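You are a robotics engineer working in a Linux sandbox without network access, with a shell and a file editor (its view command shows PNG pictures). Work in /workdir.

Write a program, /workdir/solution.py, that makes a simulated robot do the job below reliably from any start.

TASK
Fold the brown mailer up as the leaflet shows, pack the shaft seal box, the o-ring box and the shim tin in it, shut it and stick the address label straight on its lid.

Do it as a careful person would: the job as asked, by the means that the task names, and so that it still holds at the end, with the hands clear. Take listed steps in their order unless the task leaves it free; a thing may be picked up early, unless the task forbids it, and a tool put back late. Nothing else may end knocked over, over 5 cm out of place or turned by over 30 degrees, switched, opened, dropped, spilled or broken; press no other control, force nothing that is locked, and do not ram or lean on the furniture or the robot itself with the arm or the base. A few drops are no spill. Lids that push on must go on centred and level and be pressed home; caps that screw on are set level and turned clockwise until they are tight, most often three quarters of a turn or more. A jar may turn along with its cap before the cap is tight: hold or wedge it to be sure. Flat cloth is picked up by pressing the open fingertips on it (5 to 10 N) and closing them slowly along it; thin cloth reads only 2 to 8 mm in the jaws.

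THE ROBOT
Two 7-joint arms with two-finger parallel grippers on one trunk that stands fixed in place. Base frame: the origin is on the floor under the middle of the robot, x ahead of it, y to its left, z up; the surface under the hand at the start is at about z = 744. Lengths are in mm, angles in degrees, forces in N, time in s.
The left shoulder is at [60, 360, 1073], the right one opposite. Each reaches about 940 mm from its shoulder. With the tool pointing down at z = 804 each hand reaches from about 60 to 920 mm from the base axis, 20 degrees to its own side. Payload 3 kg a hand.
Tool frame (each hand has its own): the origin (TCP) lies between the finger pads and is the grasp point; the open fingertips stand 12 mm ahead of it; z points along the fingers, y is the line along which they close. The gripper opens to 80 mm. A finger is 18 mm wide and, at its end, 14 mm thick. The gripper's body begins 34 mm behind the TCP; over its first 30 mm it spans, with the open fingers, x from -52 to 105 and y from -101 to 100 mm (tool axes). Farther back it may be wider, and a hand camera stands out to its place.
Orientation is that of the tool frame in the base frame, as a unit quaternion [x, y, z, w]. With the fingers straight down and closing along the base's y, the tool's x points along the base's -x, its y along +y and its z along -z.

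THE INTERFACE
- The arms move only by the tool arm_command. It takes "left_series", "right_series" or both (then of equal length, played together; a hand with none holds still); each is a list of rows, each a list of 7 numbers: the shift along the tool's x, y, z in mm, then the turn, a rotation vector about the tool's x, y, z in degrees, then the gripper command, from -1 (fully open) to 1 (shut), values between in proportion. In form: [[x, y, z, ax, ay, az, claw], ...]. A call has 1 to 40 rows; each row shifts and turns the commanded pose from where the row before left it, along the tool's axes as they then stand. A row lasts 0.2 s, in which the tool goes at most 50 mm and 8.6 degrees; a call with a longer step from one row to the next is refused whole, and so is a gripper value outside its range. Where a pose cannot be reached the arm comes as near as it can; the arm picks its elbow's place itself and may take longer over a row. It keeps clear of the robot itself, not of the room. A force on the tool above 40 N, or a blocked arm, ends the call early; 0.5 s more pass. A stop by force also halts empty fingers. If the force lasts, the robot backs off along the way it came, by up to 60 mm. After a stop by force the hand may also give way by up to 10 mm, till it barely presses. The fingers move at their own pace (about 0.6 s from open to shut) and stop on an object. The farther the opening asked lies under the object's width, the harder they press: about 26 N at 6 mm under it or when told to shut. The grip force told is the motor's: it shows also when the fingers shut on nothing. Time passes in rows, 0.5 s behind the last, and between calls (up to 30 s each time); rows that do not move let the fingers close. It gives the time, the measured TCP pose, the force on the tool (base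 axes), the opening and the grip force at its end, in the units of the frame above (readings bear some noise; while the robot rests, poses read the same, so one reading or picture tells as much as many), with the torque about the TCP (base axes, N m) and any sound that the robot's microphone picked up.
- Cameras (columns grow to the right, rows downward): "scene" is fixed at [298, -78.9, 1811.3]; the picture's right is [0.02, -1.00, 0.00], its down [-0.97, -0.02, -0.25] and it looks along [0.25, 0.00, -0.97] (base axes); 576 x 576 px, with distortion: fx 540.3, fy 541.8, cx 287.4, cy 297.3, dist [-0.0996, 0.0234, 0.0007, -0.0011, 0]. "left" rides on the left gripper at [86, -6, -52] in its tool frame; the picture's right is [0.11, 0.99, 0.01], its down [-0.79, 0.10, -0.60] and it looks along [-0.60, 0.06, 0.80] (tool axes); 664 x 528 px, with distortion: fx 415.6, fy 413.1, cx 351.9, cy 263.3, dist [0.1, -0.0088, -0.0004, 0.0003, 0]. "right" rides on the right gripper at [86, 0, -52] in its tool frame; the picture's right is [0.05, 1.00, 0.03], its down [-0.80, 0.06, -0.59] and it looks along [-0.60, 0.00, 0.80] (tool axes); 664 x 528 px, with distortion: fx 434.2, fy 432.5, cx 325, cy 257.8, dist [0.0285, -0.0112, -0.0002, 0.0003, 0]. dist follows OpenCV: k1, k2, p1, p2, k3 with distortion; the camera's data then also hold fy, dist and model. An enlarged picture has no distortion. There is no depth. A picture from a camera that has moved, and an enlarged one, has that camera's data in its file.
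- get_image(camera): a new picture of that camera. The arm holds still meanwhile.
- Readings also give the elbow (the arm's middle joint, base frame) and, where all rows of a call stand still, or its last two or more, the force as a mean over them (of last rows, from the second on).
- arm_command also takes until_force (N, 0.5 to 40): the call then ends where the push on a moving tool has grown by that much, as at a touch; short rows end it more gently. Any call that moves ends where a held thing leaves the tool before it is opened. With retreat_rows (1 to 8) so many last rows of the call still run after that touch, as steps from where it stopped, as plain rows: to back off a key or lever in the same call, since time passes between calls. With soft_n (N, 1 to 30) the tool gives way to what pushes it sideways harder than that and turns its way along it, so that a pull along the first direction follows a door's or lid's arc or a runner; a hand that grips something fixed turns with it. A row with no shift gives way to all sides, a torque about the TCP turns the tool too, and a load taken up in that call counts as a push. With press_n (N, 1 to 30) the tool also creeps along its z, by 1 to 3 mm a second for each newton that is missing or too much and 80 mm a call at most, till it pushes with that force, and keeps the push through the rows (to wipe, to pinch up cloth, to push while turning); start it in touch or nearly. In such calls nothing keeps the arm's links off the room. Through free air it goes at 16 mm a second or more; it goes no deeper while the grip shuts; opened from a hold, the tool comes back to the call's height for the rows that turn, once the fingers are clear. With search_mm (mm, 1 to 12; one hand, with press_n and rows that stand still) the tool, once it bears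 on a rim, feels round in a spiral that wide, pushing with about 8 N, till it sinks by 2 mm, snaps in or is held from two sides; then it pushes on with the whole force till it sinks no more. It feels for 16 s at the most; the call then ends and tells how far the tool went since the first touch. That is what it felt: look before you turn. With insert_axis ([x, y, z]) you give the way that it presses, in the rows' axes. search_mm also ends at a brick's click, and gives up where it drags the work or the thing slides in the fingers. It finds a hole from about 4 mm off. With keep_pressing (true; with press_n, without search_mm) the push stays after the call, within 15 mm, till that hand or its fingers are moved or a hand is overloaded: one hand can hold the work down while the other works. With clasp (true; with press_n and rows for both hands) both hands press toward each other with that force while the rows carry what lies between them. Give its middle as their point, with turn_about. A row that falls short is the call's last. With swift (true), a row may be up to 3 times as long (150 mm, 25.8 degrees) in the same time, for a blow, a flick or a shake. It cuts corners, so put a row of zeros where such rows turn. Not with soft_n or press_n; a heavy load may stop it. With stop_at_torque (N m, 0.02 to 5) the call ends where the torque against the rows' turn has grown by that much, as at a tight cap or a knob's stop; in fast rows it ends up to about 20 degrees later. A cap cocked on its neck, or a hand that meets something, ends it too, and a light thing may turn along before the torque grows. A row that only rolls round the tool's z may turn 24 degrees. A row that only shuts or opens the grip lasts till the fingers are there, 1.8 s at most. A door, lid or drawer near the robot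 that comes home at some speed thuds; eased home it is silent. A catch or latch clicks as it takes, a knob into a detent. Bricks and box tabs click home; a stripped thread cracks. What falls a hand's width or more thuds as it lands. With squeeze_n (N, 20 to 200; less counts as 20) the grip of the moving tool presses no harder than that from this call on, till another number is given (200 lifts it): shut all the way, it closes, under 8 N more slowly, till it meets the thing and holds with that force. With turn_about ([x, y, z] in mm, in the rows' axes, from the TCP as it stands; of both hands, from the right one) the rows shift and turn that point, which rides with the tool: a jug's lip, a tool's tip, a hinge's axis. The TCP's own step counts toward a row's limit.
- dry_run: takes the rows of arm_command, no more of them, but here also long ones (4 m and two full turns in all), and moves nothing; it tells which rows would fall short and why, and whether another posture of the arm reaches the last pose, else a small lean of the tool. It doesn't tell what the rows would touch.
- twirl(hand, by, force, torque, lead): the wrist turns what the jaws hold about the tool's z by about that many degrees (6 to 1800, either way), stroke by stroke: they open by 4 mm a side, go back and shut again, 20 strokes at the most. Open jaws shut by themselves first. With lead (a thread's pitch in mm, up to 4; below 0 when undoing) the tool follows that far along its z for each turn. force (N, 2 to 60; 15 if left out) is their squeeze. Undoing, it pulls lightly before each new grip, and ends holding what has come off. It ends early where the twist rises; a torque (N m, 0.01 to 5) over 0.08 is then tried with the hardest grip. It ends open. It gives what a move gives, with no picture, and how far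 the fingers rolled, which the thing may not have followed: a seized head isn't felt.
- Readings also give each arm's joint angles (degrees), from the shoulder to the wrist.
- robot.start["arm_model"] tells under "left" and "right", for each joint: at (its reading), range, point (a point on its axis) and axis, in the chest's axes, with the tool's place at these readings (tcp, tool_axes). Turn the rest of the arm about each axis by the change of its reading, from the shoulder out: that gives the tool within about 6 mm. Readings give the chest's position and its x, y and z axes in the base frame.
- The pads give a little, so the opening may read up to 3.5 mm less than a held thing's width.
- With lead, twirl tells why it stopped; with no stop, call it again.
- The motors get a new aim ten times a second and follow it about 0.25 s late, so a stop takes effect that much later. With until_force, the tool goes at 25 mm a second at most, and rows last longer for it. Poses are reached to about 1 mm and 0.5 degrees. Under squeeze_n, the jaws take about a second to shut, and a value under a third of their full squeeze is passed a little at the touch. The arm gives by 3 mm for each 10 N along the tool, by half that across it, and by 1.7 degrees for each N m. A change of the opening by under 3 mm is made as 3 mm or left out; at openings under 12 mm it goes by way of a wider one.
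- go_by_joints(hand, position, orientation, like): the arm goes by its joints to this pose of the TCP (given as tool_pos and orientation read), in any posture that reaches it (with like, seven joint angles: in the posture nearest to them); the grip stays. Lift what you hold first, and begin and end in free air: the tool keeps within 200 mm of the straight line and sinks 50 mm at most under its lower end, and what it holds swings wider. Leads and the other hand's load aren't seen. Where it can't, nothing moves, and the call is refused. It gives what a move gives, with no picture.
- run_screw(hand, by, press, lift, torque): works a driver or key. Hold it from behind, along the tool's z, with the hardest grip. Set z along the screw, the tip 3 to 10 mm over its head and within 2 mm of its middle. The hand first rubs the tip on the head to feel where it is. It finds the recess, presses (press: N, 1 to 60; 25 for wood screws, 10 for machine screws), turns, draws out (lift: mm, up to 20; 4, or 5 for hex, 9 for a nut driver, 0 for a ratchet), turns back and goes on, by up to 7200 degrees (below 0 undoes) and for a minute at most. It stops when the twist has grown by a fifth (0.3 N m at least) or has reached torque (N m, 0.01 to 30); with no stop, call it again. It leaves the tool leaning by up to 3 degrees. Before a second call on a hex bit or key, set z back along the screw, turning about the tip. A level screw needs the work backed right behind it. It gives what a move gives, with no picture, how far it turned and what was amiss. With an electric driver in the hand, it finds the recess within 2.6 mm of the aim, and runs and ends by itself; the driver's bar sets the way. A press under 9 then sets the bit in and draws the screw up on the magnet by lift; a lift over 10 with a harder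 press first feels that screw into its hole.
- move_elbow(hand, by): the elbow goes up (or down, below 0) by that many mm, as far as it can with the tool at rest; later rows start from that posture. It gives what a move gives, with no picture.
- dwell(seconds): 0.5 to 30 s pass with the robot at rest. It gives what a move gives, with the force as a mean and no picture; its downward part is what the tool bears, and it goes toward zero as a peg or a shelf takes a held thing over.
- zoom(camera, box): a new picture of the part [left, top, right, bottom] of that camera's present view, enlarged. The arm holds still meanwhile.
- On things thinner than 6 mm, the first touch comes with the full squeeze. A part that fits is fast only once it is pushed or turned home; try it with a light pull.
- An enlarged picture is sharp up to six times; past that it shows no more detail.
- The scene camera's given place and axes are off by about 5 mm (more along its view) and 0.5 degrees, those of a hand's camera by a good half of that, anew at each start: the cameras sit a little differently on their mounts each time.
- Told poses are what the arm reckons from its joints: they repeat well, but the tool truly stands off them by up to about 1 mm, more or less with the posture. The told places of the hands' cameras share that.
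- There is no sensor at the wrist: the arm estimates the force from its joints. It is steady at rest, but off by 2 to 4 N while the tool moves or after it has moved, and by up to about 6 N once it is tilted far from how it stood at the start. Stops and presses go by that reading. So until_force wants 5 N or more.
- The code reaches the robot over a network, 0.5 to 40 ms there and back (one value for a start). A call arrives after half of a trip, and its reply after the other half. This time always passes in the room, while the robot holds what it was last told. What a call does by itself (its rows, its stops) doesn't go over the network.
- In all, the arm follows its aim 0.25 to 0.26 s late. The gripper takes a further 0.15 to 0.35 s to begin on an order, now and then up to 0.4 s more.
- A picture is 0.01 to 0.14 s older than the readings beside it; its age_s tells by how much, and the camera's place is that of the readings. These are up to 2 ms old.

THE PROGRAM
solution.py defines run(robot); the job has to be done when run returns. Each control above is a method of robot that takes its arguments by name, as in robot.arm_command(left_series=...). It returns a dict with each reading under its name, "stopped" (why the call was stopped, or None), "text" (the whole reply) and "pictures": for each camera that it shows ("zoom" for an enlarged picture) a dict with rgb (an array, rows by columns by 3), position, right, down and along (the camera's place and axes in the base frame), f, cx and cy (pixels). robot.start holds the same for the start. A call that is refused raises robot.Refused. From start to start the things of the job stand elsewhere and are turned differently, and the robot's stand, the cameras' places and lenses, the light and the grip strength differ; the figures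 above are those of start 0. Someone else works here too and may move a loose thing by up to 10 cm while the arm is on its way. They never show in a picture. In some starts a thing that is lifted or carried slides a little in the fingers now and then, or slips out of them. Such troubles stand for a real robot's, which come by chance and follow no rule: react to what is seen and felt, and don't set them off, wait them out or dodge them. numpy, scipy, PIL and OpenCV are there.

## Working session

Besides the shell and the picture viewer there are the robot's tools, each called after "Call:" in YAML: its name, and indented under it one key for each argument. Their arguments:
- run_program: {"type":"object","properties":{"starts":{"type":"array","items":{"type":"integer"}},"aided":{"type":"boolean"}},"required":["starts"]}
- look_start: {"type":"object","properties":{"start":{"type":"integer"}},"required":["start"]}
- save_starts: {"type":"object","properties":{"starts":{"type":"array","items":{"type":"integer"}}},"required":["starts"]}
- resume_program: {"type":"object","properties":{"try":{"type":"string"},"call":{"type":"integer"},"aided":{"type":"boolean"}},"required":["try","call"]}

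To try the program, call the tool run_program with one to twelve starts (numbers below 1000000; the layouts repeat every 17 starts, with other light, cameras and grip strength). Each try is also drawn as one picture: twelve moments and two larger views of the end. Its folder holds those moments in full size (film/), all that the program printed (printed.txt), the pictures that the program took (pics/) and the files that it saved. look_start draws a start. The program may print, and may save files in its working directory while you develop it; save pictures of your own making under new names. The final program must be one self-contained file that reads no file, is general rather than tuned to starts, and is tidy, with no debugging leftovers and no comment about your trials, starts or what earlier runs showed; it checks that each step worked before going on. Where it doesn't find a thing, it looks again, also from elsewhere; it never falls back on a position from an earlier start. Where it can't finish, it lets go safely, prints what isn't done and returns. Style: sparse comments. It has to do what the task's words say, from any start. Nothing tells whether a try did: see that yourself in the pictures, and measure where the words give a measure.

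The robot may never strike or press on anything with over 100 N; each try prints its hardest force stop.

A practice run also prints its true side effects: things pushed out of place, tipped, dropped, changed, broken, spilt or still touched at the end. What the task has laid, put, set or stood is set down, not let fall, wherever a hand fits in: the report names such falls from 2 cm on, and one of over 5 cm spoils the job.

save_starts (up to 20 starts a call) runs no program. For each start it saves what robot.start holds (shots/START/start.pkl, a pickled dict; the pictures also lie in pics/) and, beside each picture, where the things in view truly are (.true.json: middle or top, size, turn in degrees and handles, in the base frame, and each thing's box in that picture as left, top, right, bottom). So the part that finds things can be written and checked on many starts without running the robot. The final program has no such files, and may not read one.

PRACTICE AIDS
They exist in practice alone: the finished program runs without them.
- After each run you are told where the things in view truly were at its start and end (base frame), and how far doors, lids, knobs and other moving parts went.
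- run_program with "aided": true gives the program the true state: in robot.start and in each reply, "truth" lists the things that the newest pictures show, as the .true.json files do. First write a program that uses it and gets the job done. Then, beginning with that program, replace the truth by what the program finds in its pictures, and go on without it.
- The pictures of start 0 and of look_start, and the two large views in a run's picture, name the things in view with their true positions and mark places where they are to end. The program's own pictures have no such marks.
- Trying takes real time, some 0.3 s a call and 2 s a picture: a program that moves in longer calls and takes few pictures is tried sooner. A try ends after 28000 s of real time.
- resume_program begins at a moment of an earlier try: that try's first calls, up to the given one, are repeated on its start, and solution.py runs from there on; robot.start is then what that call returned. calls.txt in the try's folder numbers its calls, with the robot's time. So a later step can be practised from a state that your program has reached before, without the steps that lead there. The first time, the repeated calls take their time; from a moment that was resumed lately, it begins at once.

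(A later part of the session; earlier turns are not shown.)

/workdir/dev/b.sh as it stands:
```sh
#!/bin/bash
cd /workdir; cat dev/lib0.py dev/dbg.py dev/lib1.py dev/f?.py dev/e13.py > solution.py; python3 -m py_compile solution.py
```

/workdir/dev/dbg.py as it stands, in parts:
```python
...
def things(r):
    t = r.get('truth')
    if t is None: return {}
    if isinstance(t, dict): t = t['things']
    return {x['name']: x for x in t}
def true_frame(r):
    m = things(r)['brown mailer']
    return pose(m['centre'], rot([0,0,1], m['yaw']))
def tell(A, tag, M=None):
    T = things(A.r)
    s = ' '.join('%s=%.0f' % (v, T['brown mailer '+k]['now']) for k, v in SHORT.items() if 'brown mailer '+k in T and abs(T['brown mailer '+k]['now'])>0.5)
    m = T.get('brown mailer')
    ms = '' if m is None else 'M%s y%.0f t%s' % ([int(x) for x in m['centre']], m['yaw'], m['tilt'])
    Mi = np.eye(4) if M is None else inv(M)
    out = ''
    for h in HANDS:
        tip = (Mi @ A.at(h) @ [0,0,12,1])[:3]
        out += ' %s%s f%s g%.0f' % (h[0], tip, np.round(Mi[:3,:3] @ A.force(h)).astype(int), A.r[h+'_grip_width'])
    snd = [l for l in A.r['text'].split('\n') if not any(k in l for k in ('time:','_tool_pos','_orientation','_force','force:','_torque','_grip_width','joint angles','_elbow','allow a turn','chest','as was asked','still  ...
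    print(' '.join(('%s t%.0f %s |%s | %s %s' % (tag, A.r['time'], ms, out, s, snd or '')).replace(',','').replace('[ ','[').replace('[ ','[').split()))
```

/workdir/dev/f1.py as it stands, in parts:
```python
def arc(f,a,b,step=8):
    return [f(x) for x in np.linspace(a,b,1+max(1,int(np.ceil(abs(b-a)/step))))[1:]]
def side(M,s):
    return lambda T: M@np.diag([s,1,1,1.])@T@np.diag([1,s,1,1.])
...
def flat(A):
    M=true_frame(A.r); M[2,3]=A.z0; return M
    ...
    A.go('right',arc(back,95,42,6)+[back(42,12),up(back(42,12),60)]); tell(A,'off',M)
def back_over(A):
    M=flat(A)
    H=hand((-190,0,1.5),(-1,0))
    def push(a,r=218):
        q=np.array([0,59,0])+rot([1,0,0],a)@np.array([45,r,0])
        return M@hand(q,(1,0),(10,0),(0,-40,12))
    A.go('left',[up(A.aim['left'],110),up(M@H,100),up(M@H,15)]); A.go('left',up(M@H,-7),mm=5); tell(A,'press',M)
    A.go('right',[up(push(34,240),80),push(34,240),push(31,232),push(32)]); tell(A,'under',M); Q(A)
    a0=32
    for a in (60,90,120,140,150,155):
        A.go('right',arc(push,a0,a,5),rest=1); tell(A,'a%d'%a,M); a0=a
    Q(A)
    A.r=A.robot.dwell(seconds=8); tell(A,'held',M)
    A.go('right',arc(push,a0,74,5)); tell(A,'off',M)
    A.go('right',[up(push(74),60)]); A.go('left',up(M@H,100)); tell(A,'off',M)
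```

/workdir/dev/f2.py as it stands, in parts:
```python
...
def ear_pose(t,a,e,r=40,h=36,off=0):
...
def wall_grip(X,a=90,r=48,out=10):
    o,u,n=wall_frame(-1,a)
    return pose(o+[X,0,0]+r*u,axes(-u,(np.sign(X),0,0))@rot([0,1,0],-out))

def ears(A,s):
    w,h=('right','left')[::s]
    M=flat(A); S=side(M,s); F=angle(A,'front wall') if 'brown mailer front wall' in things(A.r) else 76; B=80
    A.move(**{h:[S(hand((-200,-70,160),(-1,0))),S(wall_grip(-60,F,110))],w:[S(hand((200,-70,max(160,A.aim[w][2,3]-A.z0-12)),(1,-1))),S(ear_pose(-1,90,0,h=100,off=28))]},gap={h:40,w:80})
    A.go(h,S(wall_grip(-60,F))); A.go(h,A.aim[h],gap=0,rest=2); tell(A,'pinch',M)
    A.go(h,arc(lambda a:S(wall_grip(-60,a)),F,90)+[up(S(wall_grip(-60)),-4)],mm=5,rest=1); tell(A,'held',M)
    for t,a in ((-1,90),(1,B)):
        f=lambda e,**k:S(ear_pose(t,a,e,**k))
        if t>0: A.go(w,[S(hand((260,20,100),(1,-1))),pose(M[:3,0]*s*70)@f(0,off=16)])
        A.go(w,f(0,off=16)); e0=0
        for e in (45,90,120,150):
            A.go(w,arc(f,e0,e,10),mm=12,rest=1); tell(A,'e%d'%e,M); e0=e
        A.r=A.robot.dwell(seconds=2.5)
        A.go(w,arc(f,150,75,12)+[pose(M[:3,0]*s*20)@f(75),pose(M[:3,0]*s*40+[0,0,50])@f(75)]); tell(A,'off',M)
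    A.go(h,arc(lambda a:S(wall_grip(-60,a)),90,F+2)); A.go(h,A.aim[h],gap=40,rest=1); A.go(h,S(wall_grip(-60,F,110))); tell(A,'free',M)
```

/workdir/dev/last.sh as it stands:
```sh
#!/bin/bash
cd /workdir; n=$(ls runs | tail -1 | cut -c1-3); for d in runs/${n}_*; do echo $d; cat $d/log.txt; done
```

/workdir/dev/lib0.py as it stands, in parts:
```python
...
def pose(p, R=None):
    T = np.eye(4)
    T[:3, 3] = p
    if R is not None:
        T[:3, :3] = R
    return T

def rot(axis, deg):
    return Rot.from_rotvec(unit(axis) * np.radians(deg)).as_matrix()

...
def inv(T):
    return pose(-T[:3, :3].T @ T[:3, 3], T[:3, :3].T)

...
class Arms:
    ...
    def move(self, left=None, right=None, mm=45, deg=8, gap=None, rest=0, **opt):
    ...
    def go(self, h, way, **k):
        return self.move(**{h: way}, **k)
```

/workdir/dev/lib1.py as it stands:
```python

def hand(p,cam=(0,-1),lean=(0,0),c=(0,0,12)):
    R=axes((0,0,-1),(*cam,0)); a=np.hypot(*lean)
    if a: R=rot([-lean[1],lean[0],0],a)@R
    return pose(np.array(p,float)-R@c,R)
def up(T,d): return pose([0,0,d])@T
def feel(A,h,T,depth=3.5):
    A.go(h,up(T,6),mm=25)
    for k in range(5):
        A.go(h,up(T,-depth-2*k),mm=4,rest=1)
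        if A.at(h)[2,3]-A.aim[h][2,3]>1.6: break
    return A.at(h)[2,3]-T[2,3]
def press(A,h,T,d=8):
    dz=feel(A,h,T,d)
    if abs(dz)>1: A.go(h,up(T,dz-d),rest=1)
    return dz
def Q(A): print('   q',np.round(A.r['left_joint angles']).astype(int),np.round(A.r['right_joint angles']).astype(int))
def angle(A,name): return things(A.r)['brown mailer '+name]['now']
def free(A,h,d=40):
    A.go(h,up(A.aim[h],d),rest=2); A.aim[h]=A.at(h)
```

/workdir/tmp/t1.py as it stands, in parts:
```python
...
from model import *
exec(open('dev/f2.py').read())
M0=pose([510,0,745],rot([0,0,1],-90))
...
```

View /workdir/tmp/a.png

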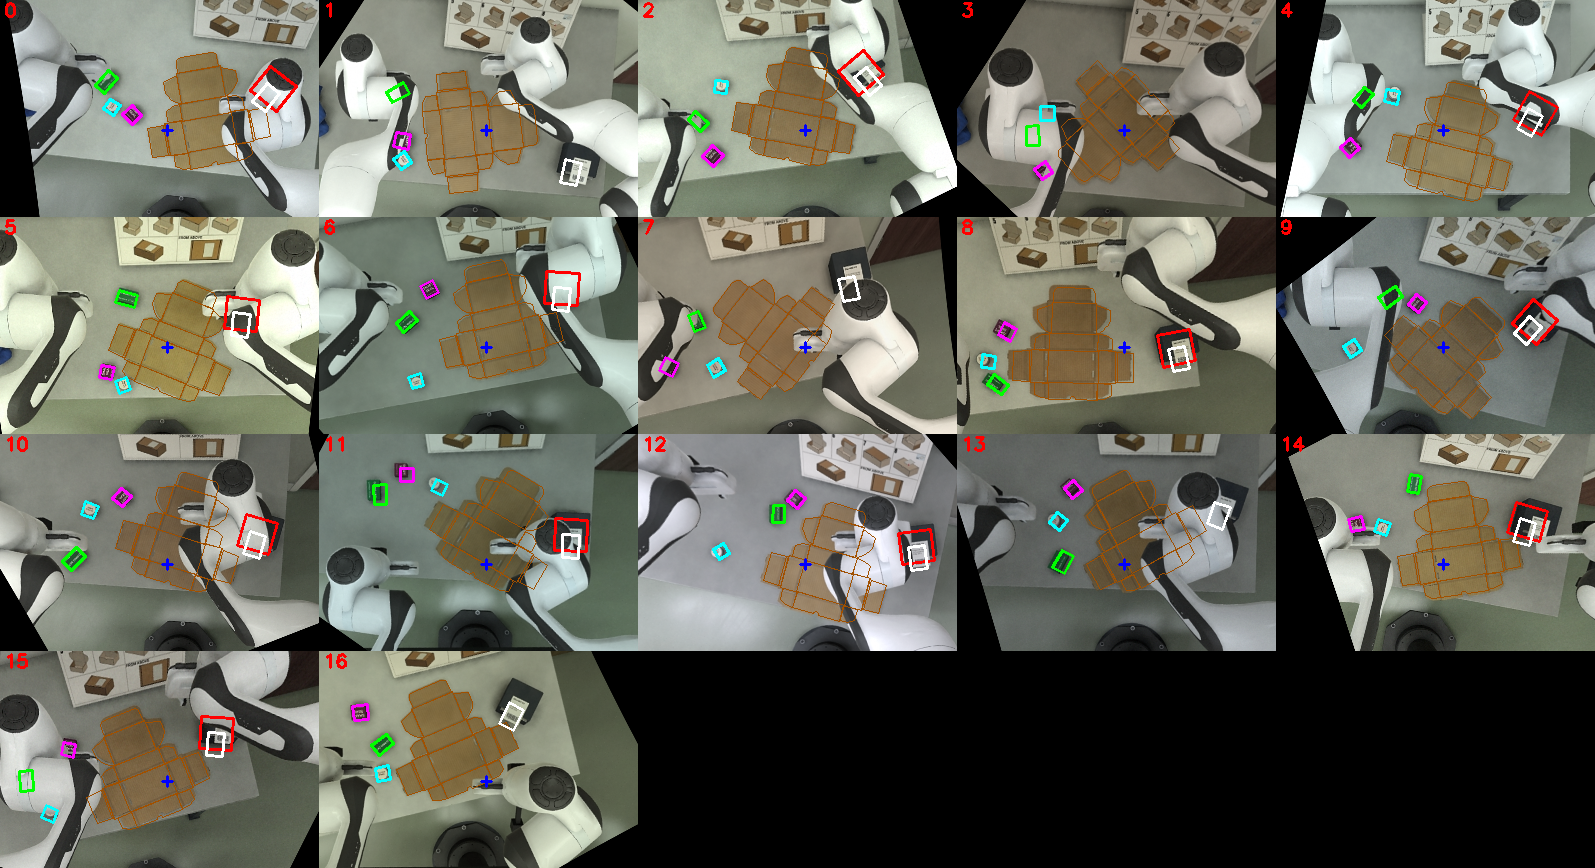

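```bash
cd /workdir && python3 - <<'EOF'
s=open('dev/f2.py').read()
a=s.index('def ears')
s=s[:a]+'''def take_front(A,s,X=-60,F=75):
    h=('left','right')[s<0]; M=flat(A); S=side(M,s)
    A.go(h,[up(A.aim[h],max(0,A.z0+150-A.aim[h][2,3])),S(hand((-150,-90,160),(-1,0))),S(wall_grip(X,F,110))],gap=40)
    A.go(h,S(wall_grip(X,F))); A.go(h,A.aim[h],gap=0,rest=2)
    return M
def hold_front(A,s,M,X=-60,F=75,to=90):
    h=('left','right')[s<0]; S=side(M,s)
    A.go(h,arc(lambda a:S(wall_grip(X,a)),F,to)+[up(S(wall_grip(X,to)),-4)],mm=5,rest=1); tell(A,'held',M)
def leave_front(A,s,M,X=-60,F=75,to=90):
    h=('left','right')[s<0]; S=side(M,s)
    A.go(h,arc(lambda a:S(wall_grip(X,a)),to,F+1)); A.go(h,A.aim[h],gap=40,rest=1); A.go(h,[S(wall_grip(X,F,110)),S(hand((-200,-90,160),(-1,-1)))]); tell(A,'free',M)
def carry(A,s,M,G):
    h=('left','right')[s<0]; T=G@inv(M)@A.aim[h]
    A.go(h,[up(A.aim[h],3),up(T,3),T],mm=12,deg=3)
def ear(A,s,M,t,a):
    w=('right','left')[s<0]; S=side(M,s)
    f=lambda e,**k:S(ear_pose(t,a,e,**k))
    o=lambda d,z:pose(M[:3,0]*s*d+[0,0,z])
    A.go(w,[o(40,100)@f(0,off=25),o(15,0)@f(0,off=25),f(0,off=16)],gap=80)
    A.go(w,arc(f,0,153,10),mm=12,rest=12)
    A.go(w,arc(f,150,75,12)+[o(20,0)@f(75),o(50,80)@f(75)]); tell(A,'off',M)
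def side_up(A,s,M,X=-60):
    w,h=('right','left')[::s]; S=side(M,s); G=wall_grip(X)
    def sc(x,z,lean): return S(hand((x,0,z),(0,-1),(lean,0),(0,-40,12)))
    def f(a):
        r=np.interp(a,[8,45,90],[121,114,110])
        return sc(93+r*np.cos(np.radians(a)),r*np.sin(np.radians(a)),np.interp(a,[20,90],[25,15]))
    tilt=pose([-226,0,0])@pose([0,0,0],rot([0,1,0],-4.5))@pose([226,0,0])
    A.move(**{h:S(tilt@G),w:sc(245,110,25)},gap={h:0,w:80}); tell(A,'lifted',M)
    A.go(w,[sc(245,10,25),sc(216,10,25)],mm=25); tell(A,'under',M)
    A.go(h,up(S(G),-4),mm=6,rest=1); tell(A,'down',M); a0=5
    for a in (30,60,90,100):
        A.go(w,arc(f,a0,a),rest=1); tell(A,'a%d'%a,M); a0=a
    Q(A)
    A.go(w,A.aim[w],rest=12)
    A.go(w,arc(f,100,40)+[up(f(40),70)]); tell(A,'off',M)
def roll(A,s,M):
    w,h=('right','left')[::s]; S=side(M,s)
    def tip(p,n,lean):
        R=hand((0,0,0),(0,-1),(lean,-5))[:3,:3]
        return S(pose(p+n*(1.5+7*abs(n@R[:,1]))-R@[0,47,12],R))
    def f(a):
        c,sn=np.cos(np.radians(a)),np.sin(np.radians(a))
        return tip(np.array([93+112*c,-5,112*sn]),np.array([sn,0,-c]),10)
    def g(p):
        c,sn=np.cos(np.radians(p)),np.sin(np.radians(p)); r=np.interp(p,[0,90,180],[42,44,40])
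        o=np.array([93-6.6*np.sin(np.radians(p/2)),-5,63.2+6.6*np.cos(np.radians(p/2))])
        return tip(o+r*np.array([-sn,0,c]),np.array([c,0,sn]),np.interp(p,[30,130],[10,0]))
    A.go(w,[pose(M[:3,0]*s*15+[0,0,70])@f(40),pose(M[:3,0]*s*15)@f(40)]); tell(A,'behind',M)
    A.go(w,arc(f,40,90),rest=1); tell(A,'up',M); a0=0
    for a in (45,90,120,150,165,180):
        A.go(w,arc(g,a0,a,10),rest=1); tell(A,'p%d'%a,M); a0=a
    T=A.aim[w]
    for gp in (60,40,25,12):
        A.go(w,T@pose([0,40-gp/2,0]),gap=gp)
    tell(A,'near',M)
    A.go(w,T@pose([0,35.2,0]),gap=0,rest=3); tell(A,'pinch',M)
    A.go(w,A.aim[w],gap=40,rest=3); tell(A,'open',M)
'''
open('dev/f2.py','w').write(s)
EOF
cat > dev/e13.py <<'EOF'
def run(robot):
    A = Arms(robot); A.z0=745.8
    A.go('right',hand((450,-250,950),(-1,-1)))
    M=take_front(A,1); G=pose([490,70,A.z0],rot([0,0,1],-90)); carry(A,1,M,G); M=G; hold_front(A,1,M)
    ear(A,1,M,1,77); side_up(A,1,M); roll(A,1,M)
EOF
dev/b.sh; tail -1 runs/036_start14/calls.txt
```

```text
106 204.5 s arm_command
```

Call:
resume_program:
  try: "036_start14"
  call: 106
  aided: true

```text
start 14: the program ran to its end; ended at 268 s after 32 calls; force stops 5, the hardest at 82 N; side effects: so mailer front is still touched; so mailer right inner is still touched; picture: runs/037_start14/film.png
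truly, at the start (base frame, mm): brown mailer middle [509.0, -57.0, 746.0], turned -81.0 degrees; shaft seal box middle [648.0, 323.0, 754.0], turned 12.0 degrees; brown mailer inside top [512.0, -56.0, 747.0], turned -81.0 degrees; o-ring box middle [796.0, 110.0, 752.0], turned 170.0 degrees; shim tin middle [636.0, 228.0, 753.0], turned 161.0 degrees; address label middle [618.0, -300.0, 819.0], turned -106.0 degrees; label feeder middle [656.0, -311.0, 782.0], turned -106.0 degrees; brown mailer right inner wall middle [539.0, -249.0, 746.0], turned to 0.0 degrees (shut 90.0, open 0.0); brown mailer right wall top middle [533.0, -215.0, 746.0], turned to 0.0 degrees (shut 90.0, open 0.0); brown mailer right outer wall middle [528.0, -180.0, 746.0], turned to -0.0 degrees (shut 90.0, open 0.0); brown mailer right back ear middle [615.0, -158.0, 746.0], turned to 0.0 degrees (shut 90.0, open 0.0); brown mailer right front ear middle [439.0, -186.0, 746.0], turned to -0.0 degrees (shut 90.0, open 0.0); brown mailer right lid wing middle [703.0, -133.0, 746.0], turned to 0.0 degrees (shut 90.0, open 0.0); brown mailer back wall middle [598.0, -43.0, 746.0], turned to -0.0 degrees (shut 90.0, open 0.0); brown mailer left inner wall middle [478.0, 135.0, 746.0], turned to 0.0 degrees (shut 90.0, open 0.0); brown mailer front wall middle [419.0, -71.0, 746.0], turned to 0.0 degrees (shut 90.0, open 0.0)
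truly, at the end (base frame, mm): brown mailer middle [492.0, 68.0, 746.0], turned -90.0 degrees; shaft seal box middle [648.0, 323.0, 754.0], turned 12.0 degrees; o-ring box middle [797.0, 114.0, 752.0], turned 170.0 degrees; shim tin middle [636.0, 228.0, 753.0], turned 161.0 degrees; address label middle [618.0, -299.0, 820.0], turned -106.0 degrees; brown mailer right inner wall middle [492.0, -2.0, 792.0], turned to 103.1 degrees (shut 90.0, open 0.0); brown mailer right wall top middle [492.0, -25.0, 812.0], turned to 35.2 degrees (shut 90.0, open 0.0); brown mailer right outer wall middle [492.0, -26.0, 777.0], turned to 88.9 degrees (shut 90.0, open 0.0); brown mailer right front ear middle [459.0, -23.0, 776.0], turned to 89.5 degrees (shut 90.0, open 0.0); brown mailer right back ear middle [533.0, -23.0, 782.0], turned to 89.2 degrees (shut 90.0, open 0.0); brown mailer front wall middle [433.0, 68.0, 777.0], turned to 89.3 degrees (shut 90.0, open 0.0); brown mailer left outer wall middle [492.0, 193.0, 746.0], turned to 0.5 degrees (shut 90.0, open 0.0); brown mailer left back ear middle [534.0, 161.0, 782.0], turned to 81.5 degrees (shut 90.0, open 0.0); brown mailer back wall middle [559.0, 67.0, 776.0], turned to 75.5 degrees (shut 90.0, open 0.0); brown mailer right lid wing middle [570.0, -38.0, 865.0], turned to 1.4 degrees (shut 90.0, open 0.0); brown mailer left wall top middle [492.0, 227.0, 746.0], turned to -0.2 degrees (shut 90.0, open 0.0)
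truly, parts that move: brown mailer right inner wall turns from 90 (shut) to 0 (open) degrees: 0 at the start, 0 to 113.2 on the way, 103.1 at the end; brown mailer right wall top turns from 90 (shut) to 0 (open) degrees: 0 at the start, 0 to 58.6 on the way, 35.2 at the end; brown mailer right outer wall turns from 90 (shut) to 0 (open) degrees: -0 at the start, -0 to 90.4 on the way, 88.9 at the end; brown mailer right back ear turns from 90 (shut) to 0 (open) degrees: 0 at the start, -1.2 to 147.1 on the way, 89.2 at the end; brown mailer right front ear turns from 90 (shut) to 0 (open) degrees: -0 at the start, -0 to 148.6 on the way, 89.5 at the end; brown mailer right lid wing turns from 90 (shut) to 0 (open) degrees: 0 at the start, 0 to 1.4 on the way, 1.4 at the end; brown mailer back wall turns from 90 (shut) to 0 (open) degrees: -0 at the start, -0 to 80 on the way, 75.5 at the end; brown mailer left inner wall turns from 90 (shut) to 0 (open) degrees: 0 at the start, 0 to 0.2 on the way, 0.2 at the end
```

```bash
cd /workdir && dev/last.sh
```

```text
runs/037_start14
held t218 M[491 70 746] y-90 t0 | l[-57.6 -58.5 35.7] f[1 -2 12] g3 r[320. -39.3 204.2] f[-2 0 0] g40 | F=90 B=73 lid=11 eLF=86 eRF=84 eLB=82
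off t231 M[491 70 746] y-90 t0 | l[-57.3 -58. 35.6] f[-2 -1 10] g3 r[204. 41.3 117. ] f[-1 0 -1] g80 | F=90 B=72 eLF=86 eLB=82 eRB=82 wR=1
lifted t232 M[491 71 758] y-90 t7 | l[-60.9 -58.2 49.2] f[-2 -1 -1] g3 r[207.8 0.5 127.5] f[0 -1 0] g80 | F=85 B=72 Lo=4 eLF=85 eLB=82 wR=1
under t234 M[491 71 758] y-90 t7 | l[-60.8 -58.3 49.2] f[-1 -2 0] g3 r[178.9 0.2 26.9] f[1 0 -1] g80 | F=84 Lo=4 eLF=85 eRF=84 eLB=82 eRB=82
down t236 M[492 70 746] y-90 t0 | l[-58. -57.3 35.6] f[-4 -1 12] g3 r[179.8 -0.1 27. ] f[1 0 -1] g80 | F=90 Lo=1 Ro=7 Rt=4 Ri=3 eLF=85 eRF=84 eLB=82 eRB=82
a30 t237 M[492 70 746] y-90 t0 | l[-58. -57.3 35.5] f[-3 -1 12] g3 r[157.2 -0.1 74.9] f[2 -1 1] g80 | F=90 Lo=1 Ro=23 Rt=12 Ri=11 eLF=85 eRF=84 eLB=82 eRB=82 wR=1
a60 t239 M[492 70 746] y-90 t0 | l[-58. -57.4 35.5] f[-3 -2 12] g3 r[111. -0.5 111.1] f[0 0 1] g80 | F=90 Lo=1 Ro=54 Rt=8 Ri=8 eLF=85 eRF=87 eLB=82 eRB=82 wR=1
a90 t240 M[492 70 746] y-90 t0 | l[-57.9 -57.3 35.5] f[-3 -1 12] g3 r[54.1 -0.7 120.5] f[1 -2 -1] g80 | F=90 lid=11 Lo=1 Ro=86 Rt=7 Ri=6 eLF=85 eRF=89 eLB=82 wR=1
a100 t241 M[492 70 746] y-90 t0 | l[-57.9 -57.3 35.5] f[-3 -1 13] g3 r[34.7 -0.4 119.1] f[2 -1 0] g80 | F=90 lid=11 Lo=1 Ro=90 Rt=14 Ri=12 eLF=85 eLB=82 eRB=91 wR=1
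   q [-16  24  37 149 -33   9 -40] [ 32  20   9 127  20  25  23]
off t247 M[492 70 746] y-90 t0 | l[-57.9 -57.4 35.5] f[-2 0 10] g3 r[143.9 -0.6 158.6] f[0 -1 -1] g80 | F=90 B=72 Lo=1 Ro=47 Rt=1 Ri=1 eLF=85 eLB=82 wR=1
behind t248 M[492 70 746] y-90 t0 | l[-57.9 -57.4 35.4] f[-3 -3 13] g3 r[244.8 -3.8 58.9] f[-2 -2 1] g80 | F=90 B=72 Lo=1 Ro=47 Rt=1 Ri=1 eLF=85 eLB=82
up t251 M[492 70 746] y-90 t0 | l[-57.8 -57.4 35.4] f[-3 -1 10] g3 r[147. -4.8 103.8] f[-1 -1 1] g80 | F=90 Lo=1 Ro=88 Rt=3 Ri=3 eLF=85 eRF=89 eLB=82 eRB=89 wR=1
p45 t252 M[492 70 746] y-90 t0 | l[-57.9 -57.3 35.4] f[-3 -2 11] g3 r[110.9 -4.9 96.3] f[2 -1 1] g80 | F=90 Lo=1 Ro=90 Rt=30 Ri=14 eLF=85 eRF=90 eLB=82 eRB=93 wR=1
p90 t254 M[493 71 746] y-89 t0 | l[-57.9 -57.3 35.4] f[-3 -1 11] g3 r[90.9 -4.8 67.4] f[1 -2 3] g80 | F=90 Lo=1 Ro=90 Rt=59 Ri=28 eLF=85 eRF=90 eLB=82 eRB=100 wR=1
p120 t255 M[493 71 746] y-89 t0 | l[-57.9 -57.3 35.4] f[-3 -1 11] g3 r[93.6 -4.8 50.7] f[-1 0 5] g80 | F=90 Lo=1 Ro=90 Rt=41 Ri=77 eLF=85 eRF=90 eLB=82 eRB=95 wR=1
p150 t257 M[493 71 746] y-89 t0 | l[-57.8 -57.4 35.4] f[-2 -1 10] g3 r[100. -4.4 43.2] f[-5 -4 22] g80 | F=89 Lo=1 Ro=89 Rt=33 Ri=99 eLF=85 eRF=90 eLB=82 eRB=90 wR=1
p165 t258 M[493 69 746] y-90 t0 | l[-56.1 -57.2 35.6] f[2 0 8] g3 r[103.5 -4.4 41.2] f[-14 -3 26] g80 | F=89 Lo=1 Ro=89 Rt=30 Ri=105 eLF=85 eRF=90 eLB=82 eRB=89 wR=1
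p180 t259 M[493 65 746] y-90 t0 | l[-52.6 -57. 35.6] f[13 3 6] g3 r[108.5 -4. 39.6] f[-26 -4 26] g80 | F=89 Ro=89 Rt=29 Ri=108 eLF=85 eRF=90 eLB=82 eRB=89 wR=1
near t264 M[493 65 746] y-90 t0 | l[-52.6 -56.9 35.5] f[11 3 6] g3 r[85.4 -4. 37.6] f[0 -6 31] g29 | F=88 B=74 Ro=90 Rt=31 Ri=112 eLF=85 eRF=90 eLB=82 eRB=89
pinch t265 M[493 65 746] y-90 t0 | l[-52.7 -57. 35.5] f[10 3 6] g3 r[85.9 -3.9 37.4] f[2 -5 30] g28 | F=88 B=75 Ro=90 Rt=32 Ri=113 eLF=85 eRF=90 eLB=82 eRB=89
open t268 M[492 68 746] y-90 t0 | l[-55.7 -57.3 35.6] f[3 -1 9] g3 r[83.5 -4.7 38.3] f[-2 -1 3] g40 | F=89 B=76 Ro=89 Rt=35 Ri=103 eLF=85 eRF=90 eLB=82 eRB=89
```

```bash
cd /workdir && grep -n -E " 24[6-8]\.[0-9] s" runs/037_start14/calls.txt; cat > dev/e13.py <<'EOF'
def run(robot):
    A = Arms(robot); A.z0=745.8
    M=pose([490,70,A.z0],rot([0,0,1],-90)); A.aim['left']=up(M@wall_grip(-60),-4)
    A.go('left',up(M@wall_grip(-60,83),-4),mm=3)
    roll(A,1,M)
EOF
dev/b.sh
```

```text
124:124 246.9 s arm_command
125:125 248.5 s arm_command
```

Call:
resume_program:
  try: "037_start14"
  call: 124
  aided: true

```text
start 14: the program ran to its end; ended at 268 s after 15 calls; force stops 1, the hardest at 40 N; side effects: so mailer front is still touched; so mailer right side is still touched; so mailer right inner is still touched; picture: runs/038_start14/film.png
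truly, at the start (base frame, mm): brown mailer middle [509.0, -57.0, 746.0], turned -81.0 degrees; shaft seal box middle [648.0, 323.0, 754.0], turned 12.0 degrees; brown mailer inside top [512.0, -56.0, 747.0], turned -81.0 degrees; o-ring box middle [796.0, 110.0, 752.0], turned 170.0 degrees; shim tin middle [636.0, 228.0, 753.0], turned 161.0 degrees; address label middle [618.0, -300.0, 819.0], turned -106.0 degrees; label feeder middle [656.0, -311.0, 782.0], turned -106.0 degrees; brown mailer right inner wall middle [539.0, -249.0, 746.0], turned to 0.0 degrees (shut 90.0, open 0.0); brown mailer right wall top middle [533.0, -215.0, 746.0], turned to 0.0 degrees (shut 90.0, open 0.0); brown mailer right outer wall middle [528.0, -180.0, 746.0], turned to -0.0 degrees (shut 90.0, open 0.0); brown mailer right back ear middle [615.0, -158.0, 746.0], turned to 0.0 degrees (shut 90.0, open 0.0); brown mailer right front ear middle [439.0, -186.0, 746.0], turned to -0.0 degrees (shut 90.0, open 0.0); brown mailer right lid wing middle [703.0, -133.0, 746.0], turned to 0.0 degrees (shut 90.0, open 0.0); brown mailer back wall middle [598.0, -43.0, 746.0], turned to -0.0 degrees (shut 90.0, open 0.0); brown mailer left inner wall middle [478.0, 135.0, 746.0], turned to 0.0 degrees (shut 90.0, open 0.0); brown mailer front wall middle [419.0, -71.0, 746.0], turned to 0.0 degrees (shut 90.0, open 0.0)
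truly, at the end (base frame, mm): brown mailer middle [494.0, 69.0, 746.0], turned -89.0 degrees; shaft seal box middle [648.0, 323.0, 754.0], turned 12.0 degrees; brown mailer inside top [498.0, 69.0, 747.0], turned -89.0 degrees; o-ring box middle [797.0, 114.0, 752.0], turned 170.0 degrees; shim tin middle [636.0, 228.0, 753.0], turned 161.0 degrees; address label middle [618.0, -299.0, 820.0], turned -106.0 degrees; brown mailer right inner wall middle [494.0, 5.0, 796.0], turned to 91.6 degrees (shut 90.0, open 0.0); brown mailer right wall top middle [495.0, -21.0, 812.0], turned to 33.8 degrees (shut 90.0, open 0.0); brown mailer right outer wall middle [495.0, -24.0, 777.0], turned to 91.2 degrees (shut 90.0, open 0.0); brown mailer right front ear middle [457.0, -18.0, 779.0], turned to 97.6 degrees (shut 90.0, open 0.0); brown mailer left front ear middle [456.0, 160.0, 779.0], turned to 85.4 degrees (shut 90.0, open 0.0); brown mailer right back ear middle [537.0, -19.0, 782.0], turned to 94.8 degrees (shut 90.0, open 0.0); brown mailer front wall middle [431.0, 68.0, 777.0], turned to 82.5 degrees (shut 90.0, open 0.0); brown mailer left outer wall middle [492.0, 194.0, 746.0], turned to 0.4 degrees (shut 90.0, open 0.0); brown mailer back wall middle [561.0, 69.0, 776.0], turned to 74.1 degrees (shut 90.0, open 0.0); brown mailer right lid wing middle [576.0, -36.0, 864.0], turned to 1.4 degrees (shut 90.0, open 0.0)
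truly, parts that move: brown mailer right inner wall turns from 90 (shut) to 0 (open) degrees: 0 at the start, 0 to 111.7 on the way, 91.6 at the end; brown mailer right wall top turns from 90 (shut) to 0 (open) degrees: 0 at the start, 0 to 58.2 on the way, 33.8 at the end; brown mailer right outer wall turns from 90 (shut) to 0 (open) degrees: -0 at the start, -0 to 92.6 on the way, 91.2 at the end; brown mailer right back ear turns from 90 (shut) to 0 (open) degrees: 0 at the start, -1.2 to 147.1 on the way, 94.8 at the end; brown mailer right front ear turns from 90 (shut) to 0 (open) degrees: -0 at the start, -0 to 111.2 on the way, 97.6 at the end; brown mailer right lid wing turns from 90 (shut) to 0 (open) degrees: 0 at the start, 0 to 1.4 on the way, 1.4 at the end; brown mailer back wall turns from 90 (shut) to 0 (open) degrees: -0 at the start, -0 to 74.1 on the way, 74.1 at the end; brown mailer left inner wall turns from 90 (shut) to 0 (open) degrees: 0 at the start, 0 to 0.2 on the way, 0.2 at the end
```

```bash
cd /workdir && dev/last.sh
```

```text
runs/038_start14
behind t249 M[492 70 746] y-90 t0 | l[-57.8 -61.9 35.2] f[1 -2 13] g3 r[244. -4.4 59.1] f[-1 -1 1] g80 | F=82 B=72 Lo=1 Ro=47 Rt=1 Ri=1 eLF=85 eRF=84 eLB=82
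up t252 M[493 71 746] y-89 t0 | l[-57.9 -61.8 35.1] f[-1 -2 11] g3 r[147.1 -4.2 104. ] f[1 -1 -1] g80 | F=82 Lo=1 Ro=88 Rt=3 Ri=3 eLF=85 eRF=89 eLB=82 eRB=89 wR=1
p45 t253 M[493 71 746] y-89 t0 | l[-57.9 -61.6 35.1] f[-2 -1 11] g3 r[111.2 -3.8 96.8] f[2 1 0] g80 | F=82 Lo=1 Ro=92 Rt=26 Ri=13 eLF=85 eRF=107 eLB=82 eRB=97 wR=1
p90 t255 M[493 71 746] y-89 t0 | l[-57.9 -61.6 35.1] f[-1 -1 11] g3 r[91.3 -4.1 68.1] f[0 -1 5] g80 | F=82 Lo=1 Ro=92 Rt=58 Ri=25 eLF=85 eRF=107 eLB=82 eRB=104 wR=1
p120 t256 M[493 71 746] y-89 t0 | l[-57.9 -61.7 35.1] f[-1 -1 10] g3 r[93.5 -3.9 52.6] f[0 0 5] g80 | F=82 B=72 Lo=1 Ro=93 Rt=41 Ri=74 eLF=85 eRF=111 eLB=82 eRB=100 wR=1
p150 t258 M[493 71 746] y-89 t0 | l[-57.9 -62. 35. ] f[-1 -1 10] g3 r[101.4 -3.5 45. ] f[-4 -3 24] g80 | F=82 Lo=1 Ro=91 Rt=27 Ri=105 eLF=85 eRF=96 eLB=82 eRB=93 wR=1
p165 t259 M[493 71 746] y-89 t0 | l[-57.9 -61.8 35. ] f[0 -1 9] g3 r[103.9 -3. 43.6] f[-13 -5 30] g80 | F=82 Lo=1 Ro=89 Rt=29 Ri=106 eLF=85 eRF=89 eLB=82 eRB=89 wR=1
STOP stopped in row 3 (right hand): the force on the tool passed its limit at 40 N (the readings are from after the stop); the commanded pose is now the measured one
p180 t260 M[494 66 746] y-90 t0 | l[-53.4 -60.3 35.2] f[1 1 -1] g3 r[106.5 -2.8 44.4] f[-4 -3 5] g80 | F=82 Ro=89 Rt=30 Ri=101 eLF=85 eRF=89 eLB=82 eRB=89 wR=1
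near t265 M[494 71 746] y-89 t0 | l[-57.3 -60.6 35.3] f[-9 -3 3] g3 r[79.6 -0.4 44.7] f[11 3 5] g27 | F=83 B=74 Ro=90 Rt=26 Ri=111 eLF=85 eRF=90 eRB=91 wR=1
pinch t266 M[494 71 746] y-89 t0 | l[-57.6 -60.7 35.3] f[-10 -3 3] g3 r[79.1 -0.1 44.8] f[13 3 6] g27 | F=83 B=74 Ro=91 Rt=26 Ri=112 eLF=85 eRF=94 eLB=82 eRB=92 wR=1
open t268 M[494 69 746] y-89 t0 | l[-55.8 -60.3 35.3] f[-5 -4 1] g3 r[75.1 -2.2 44.6] f[4 1 1] g40 | F=82 B=74 Ro=91 Rt=34 Ri=92 eLF=85 eRF=98 eRB=95 wR=1
```

```bash
cd /workdir && python3 - <<'EOF'
s=open('dev/f1.py').read()
a=s.index("def back_over")
s=s[:a]+'''def back_over(A):
    M=flat(A)
    H=hand((-190,0,1.5),(-1,0))
    def push(a,r=218,off=0,X=45):
        q=np.array([0,59,0])+rot([1,0,0],a)@np.array([X,r,-off])
        return M@hand(q,(1,0),(10,0),(0,-40,12))
    A.go('left',[up(A.aim['left'],110),up(M@H,100),up(M@H,15)]); A.go('left',up(M@H,-7),mm=5); tell(A,'press',M)
    A.go('right',[up(push(34,240),80),push(34,240),push(31,232),push(32)]); tell(A,'under',M)
    A.go('right',arc(push,32,140,5),rest=1); tell(A,'a140',M)
    A.go('right',arc(push,140,100,5)+[push(115,150),push(118,110),push(120,80,1),push(120,58,2)],mm=15,rest=1); tell(A,'root',M)
    a0=120
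    for a in (135,145,152,158):
        A.go('right',arc(lambda a:push(a,58,2),a0,a,4),rest=1); tell(A,'a%d'%a,M); a0=a
    A.r=A.robot.dwell(seconds=8); tell(A,'held',M)
    A.go('right',arc(lambda a:push(a,58,2),a0,120,5)+[push(120,80,1),push(118,110),push(115,150),push(100),push(84)],mm=20); tell(A,'off',M)
    A.go('right',[up(push(84),60)]); A.go('left',up(M@H,100)); tell(A,'off',M)
'''
open('dev/f1.py','w').write(s)
s=open('dev/dbg.py').read()
s=s.replace("    return {x['name']: x for x in t}","    return {x['name']: x for x in t}")
open('dev/dbg.py','w').write(s)
EOF
cat > dev/e13.py <<'EOF'
def run(robot):
    A = Arms(robot); A.z0=745.8; free(A,'left')
    back_over(A)
    A.go('right',hand((450,-300,1050),(-1,-1)))
    for k in range(3):
        A.go('right',A.aim['right'],rest=39); tell(A,'wait')
EOF
dev/b.sh
```

```text
(no output)
```

Call:
resume_program:
  try: "033_start14"
  call: 48
  aided: true

```text
start 14: the program ran to its end; ended at 160 s after 18 calls; force stops 0; side effects: none; picture: runs/039_start14/film.png
truly, at the start (base frame, mm): brown mailer middle [509.0, -57.0, 746.0], turned -81.0 degrees; shaft seal box middle [648.0, 323.0, 754.0], turned 12.0 degrees; brown mailer inside top [512.0, -56.0, 747.0], turned -81.0 degrees; o-ring box middle [796.0, 110.0, 752.0], turned 170.0 degrees; shim tin middle [636.0, 228.0, 753.0], turned 161.0 degrees; address label middle [618.0, -300.0, 819.0], turned -106.0 degrees; label feeder middle [656.0, -311.0, 782.0], turned -106.0 degrees; brown mailer right inner wall middle [539.0, -249.0, 746.0], turned to 0.0 degrees (shut 90.0, open 0.0); brown mailer right wall top middle [533.0, -215.0, 746.0], turned to 0.0 degrees (shut 90.0, open 0.0); brown mailer right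 outer wall middle [528.0, -180.0, 746.0], turned to -0.0 degrees (shut 90.0, open 0.0); brown mailer right back ear middle [615.0, -158.0, 746.0], turned to 0.0 degrees (shut 90.0, open 0.0); brown mailer right front ear middle [439.0, -186.0, 746.0], turned to -0.0 degrees (shut 90.0, open 0.0); brown mailer right lid wing middle [703.0, -133.0, 746.0], turned to 0.0 degrees (shut 90.0, open 0.0); brown mailer back wall middle [598.0, -43.0, 746.0], turned to -0.0 degrees (shut 90.0, open 0.0); brown mailer left inner wall middle [478.0, 135.0, 746.0], turned to 0.0 degrees (shut 90.0, open 0.0); brown mailer front wall middle [419.0, -71.0, 746.0], turned to 0.0 degrees (shut 90.0, open 0.0)
truly, at the end (base frame, mm): brown mailer middle [537.0, -5.0, 746.0], turned -80.0 degrees; shaft seal box middle [648.0, 323.0, 754.0], turned 12.0 degrees; brown mailer inside top [541.0, -4.0, 747.0], turned -80.0 degrees; o-ring box middle [797.0, 114.0, 752.0], turned 170.0 degrees; shim tin middle [636.0, 228.0, 753.0], turned 161.0 degrees; address label middle [618.0, -300.0, 819.0], turned -106.0 degrees; brown mailer left lid wing middle [552.0, 105.0, 829.0], turned to 1.3 degrees (shut 90.0, open 0.0); brown mailer left inner wall middle [503.0, 186.0, 746.0], turned to 0.1 degrees (shut 90.0, open 0.0); brown mailer left wall top middle [509.0, 153.0, 746.0], turned to -0.1 degrees (shut 90.0, open 0.0); brown mailer left outer wall middle [515.0, 118.0, 746.0], turned to 0.0 degrees (shut 90.0, open 0.0); brown mailer left back ear middle [587.0, 122.0, 773.0], turned to 0.1 degrees (shut 90.0, open 0.0); brown mailer left front ear middle [444.0, 97.0, 772.0], turned to 0.0 degrees (shut 90.0, open 0.0); brown mailer tuck flap middle [507.0, -10.0, 880.0], turned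 to -33.9 degrees (shut 90.0, open 0.0); brown mailer lid middle [571.0, 1.0, 829.0], turned to 87.6 degrees (shut 90.0, open 0.0); brown mailer back wall middle [608.0, 8.0, 775.0], turned to 65.1 degrees (shut 90.0, open 0.0); brown mailer front wall middle [463.0, -18.0, 773.0], turned to 59.4 degrees (shut 90.0, open 0.0)
truly, parts that move: brown mailer right inner wall turns from 90 (shut) to 0 (open) degrees: 0 at the start, 0 to 0 on the way, 0 at the end; brown mailer right wall top turns from 90 (shut) to 0 (open) degrees: 0 at the start, 0 to 0 on the way, 0 at the end; brown mailer right outer wall turns from 90 (shut) to 0 (open) degrees: -0 at the start, -0 to 0.1 on the way, 0 at the end; brown mailer right back ear turns from 90 (shut) to 0 (open) degrees: 0 at the start, 0 to 0.1 on the way, 0.1 at the end; brown mailer right front ear turns from 90 (shut) to 0 (open) degrees: -0 at the start, -0 to -0 on the way, 0 at the end; brown mailer right lid wing turns from 90 (shut) to 0 (open) degrees: 0 at the start, -1.8 to 1.4 on the way, -1.1 at the end; brown mailer back wall turns from 90 (shut) to 0 (open) degrees: -0 at the start, -0 to 65.1 on the way, 65.1 at the end; brown mailer left inner wall turns from 90 (shut) to 0 (open) degrees: 0 at the start, 0 to 0.2 on the way, 0.1 at the end
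```

```bash
cd /workdir && dev/last.sh
```

```text
runs/039_start14
press t97 M[523 -8 746] y-84 t0 | l[-189.7 0.4 1.7] f[-3 -6 18] g80 r[97.6 149.3 182.6] f[-1 -1 1] g80 | F=74 lid=8 tuck=-1 wR=1
under t99 M[523 -8 746] y-84 t0 | l[-189.6 0.4 1.7] f[-4 -4 18] g80 r[45.2 204.4 115.4] f[-1 -1 0] g80 | B=35 lid=8 tuck=-1 wR=1
a140 t104 M[523 -8 746] y-84 t0 | l[-189.6 0.4 1.7] f[-4 -3 18] g80 r[44.5 -147.6 141.1] f[0 0 1] g80 | F=74 lid=18 tuck=1 wR=1
root t111 M[523 -8 746] y-84 t0 | l[-189.6 0.5 1.7] f[-3 -3 18] g80 r[44.7 -6.7 54.1] f[-2 1 5] g80 | F=74 lid=132 tuck=-12 wR=1
a135 t113 M[523 -8 746] y-84 t0 | l[-189.6 0.5 1.7] f[-3 -3 17] g80 r[44.9 -17.2 47.5] f[-1 3 9] g80 | F=72 lid=131 tuck=-29 wR=1
a145 t114 M[523 -8 746] y-84 t0 | l[-189.6 0.5 1.7] f[-3 -3 17] g80 r[44.7 -23.7 41.1] f[-2 3 12] g80 | F=61 lid=132 tuck=-44 wR=1
a152 t115 M[523 -8 746] y-84 t0 | l[-189.6 0.5 1.7] f[-3 -3 17] g80 r[44.9 -27.2 35.6] f[-1 1 14] g80 | F=53 lid=134 tuck=-56 wR=1
a158 t116 M[523 -8 746] y-84 t0 | l[-189.6 0.5 1.7] f[-3 -3 17] g80 r[45. -32.6 29.1] f[-1 -2 13] g80 | F=41 lid=136 tuck=-62 wL=-1 wR=-1
held t125 M[523 -8 746] y-84 t0 | l[-189.5 0.5 1.7] f[-3 -3 17] g80 r[45. -32.6 29. ] f[-1 -2 13] g80 | F=41 lid=136 tuck=-62 wL=-2 wR=-2
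off t130 M[538 -4 746] y-80 t0 | l[-189.2 2.3 1.7] f[-1 -1 17] g80 r[44.5 41. 216.7] f[1 -1 1] g80 | B=63 lid=114 tuck=-34 wL=3 wR=-1
off t132 M[537 -5 746] y-80 t0 | l[-190. 0.7 102.4] f[0 -1 -1] g80 r[43.9 42. 276.2] f[0 -1 -2] g80 | B=65 lid=88 tuck=-34 wL=1 wR=-1
wait t143 M[537 -5 746] y-80 t0 | l[504.2 180.7 848.4] f[-1 0 -1] g80 r[449.5 -298.3 1050.9] f[-1 0 -1] g80 | F=59 B=65 lid=88 tuck=-34 wL=1
wait t151 M[537 -5 746] y-80 t0 | l[504.2 180.7 848.4] f[-1 0 -1] g80 r[449.5 -298.3 1050.9] f[-1 0 -1] g80 | F=59 B=65 lid=88 tuck=-34 wL=1
wait t160 M[537 -5 746] y-80 t0 | l[504.2 180.7 848.4] f[-1 0 -1] g80 r[449.5 -298.3 1050.9] f[-1 0 -1] g80 | F=59 B=65 lid=88 tuck=-34 wL=1
```

```bash
cd /workdir && python3 - <<'EOF'
s=open('dev/f1.py').read()
a=s.index("def back_over")
s=s[:a]+'''def back_over(A):
    M=flat(A)
    H=hand((-190,0,1.5),(-1,0))
    def at(a,r,off=0): return np.array([0,59,0])+rot([1,0,0],a)@np.array([45,r,-off])
    def push(a,r=218): return M@hand(at(a,r),(1,0),(10,np.interp(a,[90,148],[0,32])),(0,-40,12))
    def root(a,r=56,off=1.5,p=25): return M@hand(at(a,r,off),(1,0),(5,p),(0,14,12))
    A.go('left',[up(A.aim['left'],110),up(M@H,100),up(M@H,15)]); A.go('left',up(M@H,-7),mm=5); tell(A,'press',M)
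    A.go('right',[up(push(34,240),80),push(34,240),push(31,232),push(32)]); tell(A,'under',M)
    A.go('right',arc(push,32,148,5),rest=1); tell(A,'a140',M)
    A.go('right',root(143,140,p=32),mm=15); A.go('right',A.aim['right'],gap=0); tell(A,'shut',M)
    A.go('right',[root(133,64,3,30),root(133)],mm=15,rest=1); tell(A,'root',M)
    a0=133
    for a in (140,145,150,155):
        A.go('right',arc(root,a0,a,4),rest=1); tell(A,'a%d'%a,M); a0=a
    A.r=A.robot.dwell(seconds=8); tell(A,'held',M)
    A.go('right',arc(root,a0,133,5)+[root(133,64,3,30),root(130,140,p=32),root(125,215,p=32)],mm=15); tell(A,'out',M)
    A.go('right',arc(lambda a:root(a,215,p=np.interp(a,[80,125],[10,32])),125,80)); tell(A,'off',M)
    A.go('right',[up(A.aim['right'],60)]); A.go('left',up(M@H,100)); tell(A,'off',M)
'''
open('dev/f1.py','w').write(s)
s=open('dev/dbg.py').read()
s=s.replace("    m = T.get('brown mailer')\n","""    m = T.get('brown mailer')
    if m and 'brown mailer back wall' not in T and 'brown mailer lid' in T:
        q=inv(true_frame(A.r))@[*T['brown mailer lid']['pivot'],1]; s+=' B~%.0f'%np.degrees(np.arctan2(q[2],q[1]-59))
""")
open('dev/dbg.py','w').write(s)
EOF
dev/b.sh
```

```text
(no output)
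```

Call:
resume_program:
  try: "033_start14"
  call: 48
  aided: true

```text
start 14: the program ran to its end; ended at 161 s after 21 calls; force stops 0; side effects: none; picture: runs/040_start14/film.png
truly, at the start (base frame, mm): brown mailer middle [509.0, -57.0, 746.0], turned -81.0 degrees; shaft seal box middle [648.0, 323.0, 754.0], turned 12.0 degrees; brown mailer inside top [512.0, -56.0, 747.0], turned -81.0 degrees; o-ring box middle [796.0, 110.0, 752.0], turned 170.0 degrees; shim tin middle [636.0, 228.0, 753.0], turned 161.0 degrees; address label middle [618.0, -300.0, 819.0], turned -106.0 degrees; label feeder middle [656.0, -311.0, 782.0], turned -106.0 degrees; brown mailer right inner wall middle [539.0, -249.0, 746.0], turned to 0.0 degrees (shut 90.0, open 0.0); brown mailer right wall top middle [533.0, -215.0, 746.0], turned to 0.0 degrees (shut 90.0, open 0.0); brown mailer right outer wall middle [528.0, -180.0, 746.0], turned to -0.0 degrees (shut 90.0, open 0.0); brown mailer right back ear middle [615.0, -158.0, 746.0], turned to 0.0 degrees (shut 90.0, open 0.0); brown mailer right front ear middle [439.0, -186.0, 746.0], turned to -0.0 degrees (shut 90.0, open 0.0); brown mailer right lid wing middle [703.0, -133.0, 746.0], turned to 0.0 degrees (shut 90.0, open 0.0); brown mailer back wall middle [598.0, -43.0, 746.0], turned to -0.0 degrees (shut 90.0, open 0.0); brown mailer left inner wall middle [478.0, 135.0, 746.0], turned to 0.0 degrees (shut 90.0, open 0.0); brown mailer front wall middle [419.0, -71.0, 746.0], turned to 0.0 degrees (shut 90.0, open 0.0)
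truly, at the end (base frame, mm): brown mailer middle [522.0, -8.0, 746.0], turned -84.0 degrees; shaft seal box middle [648.0, 323.0, 754.0], turned 12.0 degrees; brown mailer inside top [526.0, -8.0, 747.0], turned -84.0 degrees; o-ring box middle [797.0, 114.0, 752.0], turned 170.0 degrees; shim tin middle [636.0, 228.0, 753.0], turned 161.0 degrees; address label middle [618.0, -300.0, 819.0], turned -106.0 degrees; brown mailer left lid wing middle [564.0, 101.0, 866.0], turned to -0.0 degrees (shut 90.0, open 0.0); brown mailer left inner wall middle [503.0, 185.0, 746.0], turned to 0.2 degrees (shut 90.0, open 0.0); brown mailer left wall top middle [506.0, 151.0, 746.0], turned to -0.2 degrees (shut 90.0, open 0.0); brown mailer left back ear middle [576.0, 113.0, 776.0], turned to -12.4 degrees (shut 90.0, open 0.0); brown mailer left outer wall middle [510.0, 116.0, 746.0], turned to 0.0 degrees (shut 90.0, open 0.0); brown mailer left front ear middle [444.0, 101.0, 775.0], turned to 0.0 degrees (shut 90.0, open 0.0); brown mailer lid middle [574.0, -3.0, 866.0], turned to 9.2 degrees (shut 90.0, open 0.0); brown mailer tuck flap middle [562.0, -5.0, 950.0], turned to 0.9 degrees (shut 90.0, open 0.0); brown mailer back wall middle [581.0, -3.0, 777.0], turned to 88.8 degrees (shut 90.0, open 0.0); brown mailer front wall middle [455.0, -15.0, 776.0], turned to 74.4 degrees (shut 90.0, open 0.0)
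truly, parts that move: brown mailer right inner wall turns from 90 (shut) to 0 (open) degrees: 0 at the start, 0 to 0 on the way, 0 at the end; brown mailer right wall top turns from 90 (shut) to 0 (open) degrees: 0 at the start, 0 to 0 on the way, 0 at the end; brown mailer right outer wall turns from 90 (shut) to 0 (open) degrees: -0 at the start, -0 to 0.1 on the way, 0 at the end; brown mailer right back ear turns from 90 (shut) to 0 (open) degrees: 0 at the start, -27.8 to 0.1 on the way, -27.8 at the end; brown mailer right front ear turns from 90 (shut) to 0 (open) degrees: -0 at the start, -0 to -0 on the way, 0 at the end; brown mailer right lid wing turns from 90 (shut) to 0 (open) degrees: 0 at the start, 0 to 1.4 on the way, 1.2 at the end; brown mailer back wall turns from 90 (shut) to 0 (open) degrees: -0 at the start, -0 to 148 on the way, 88.8 at the end; brown mailer left inner wall turns from 90 (shut) to 0 (open) degrees: 0 at the start, 0 to 0.2 on the way, 0.2 at the end
```

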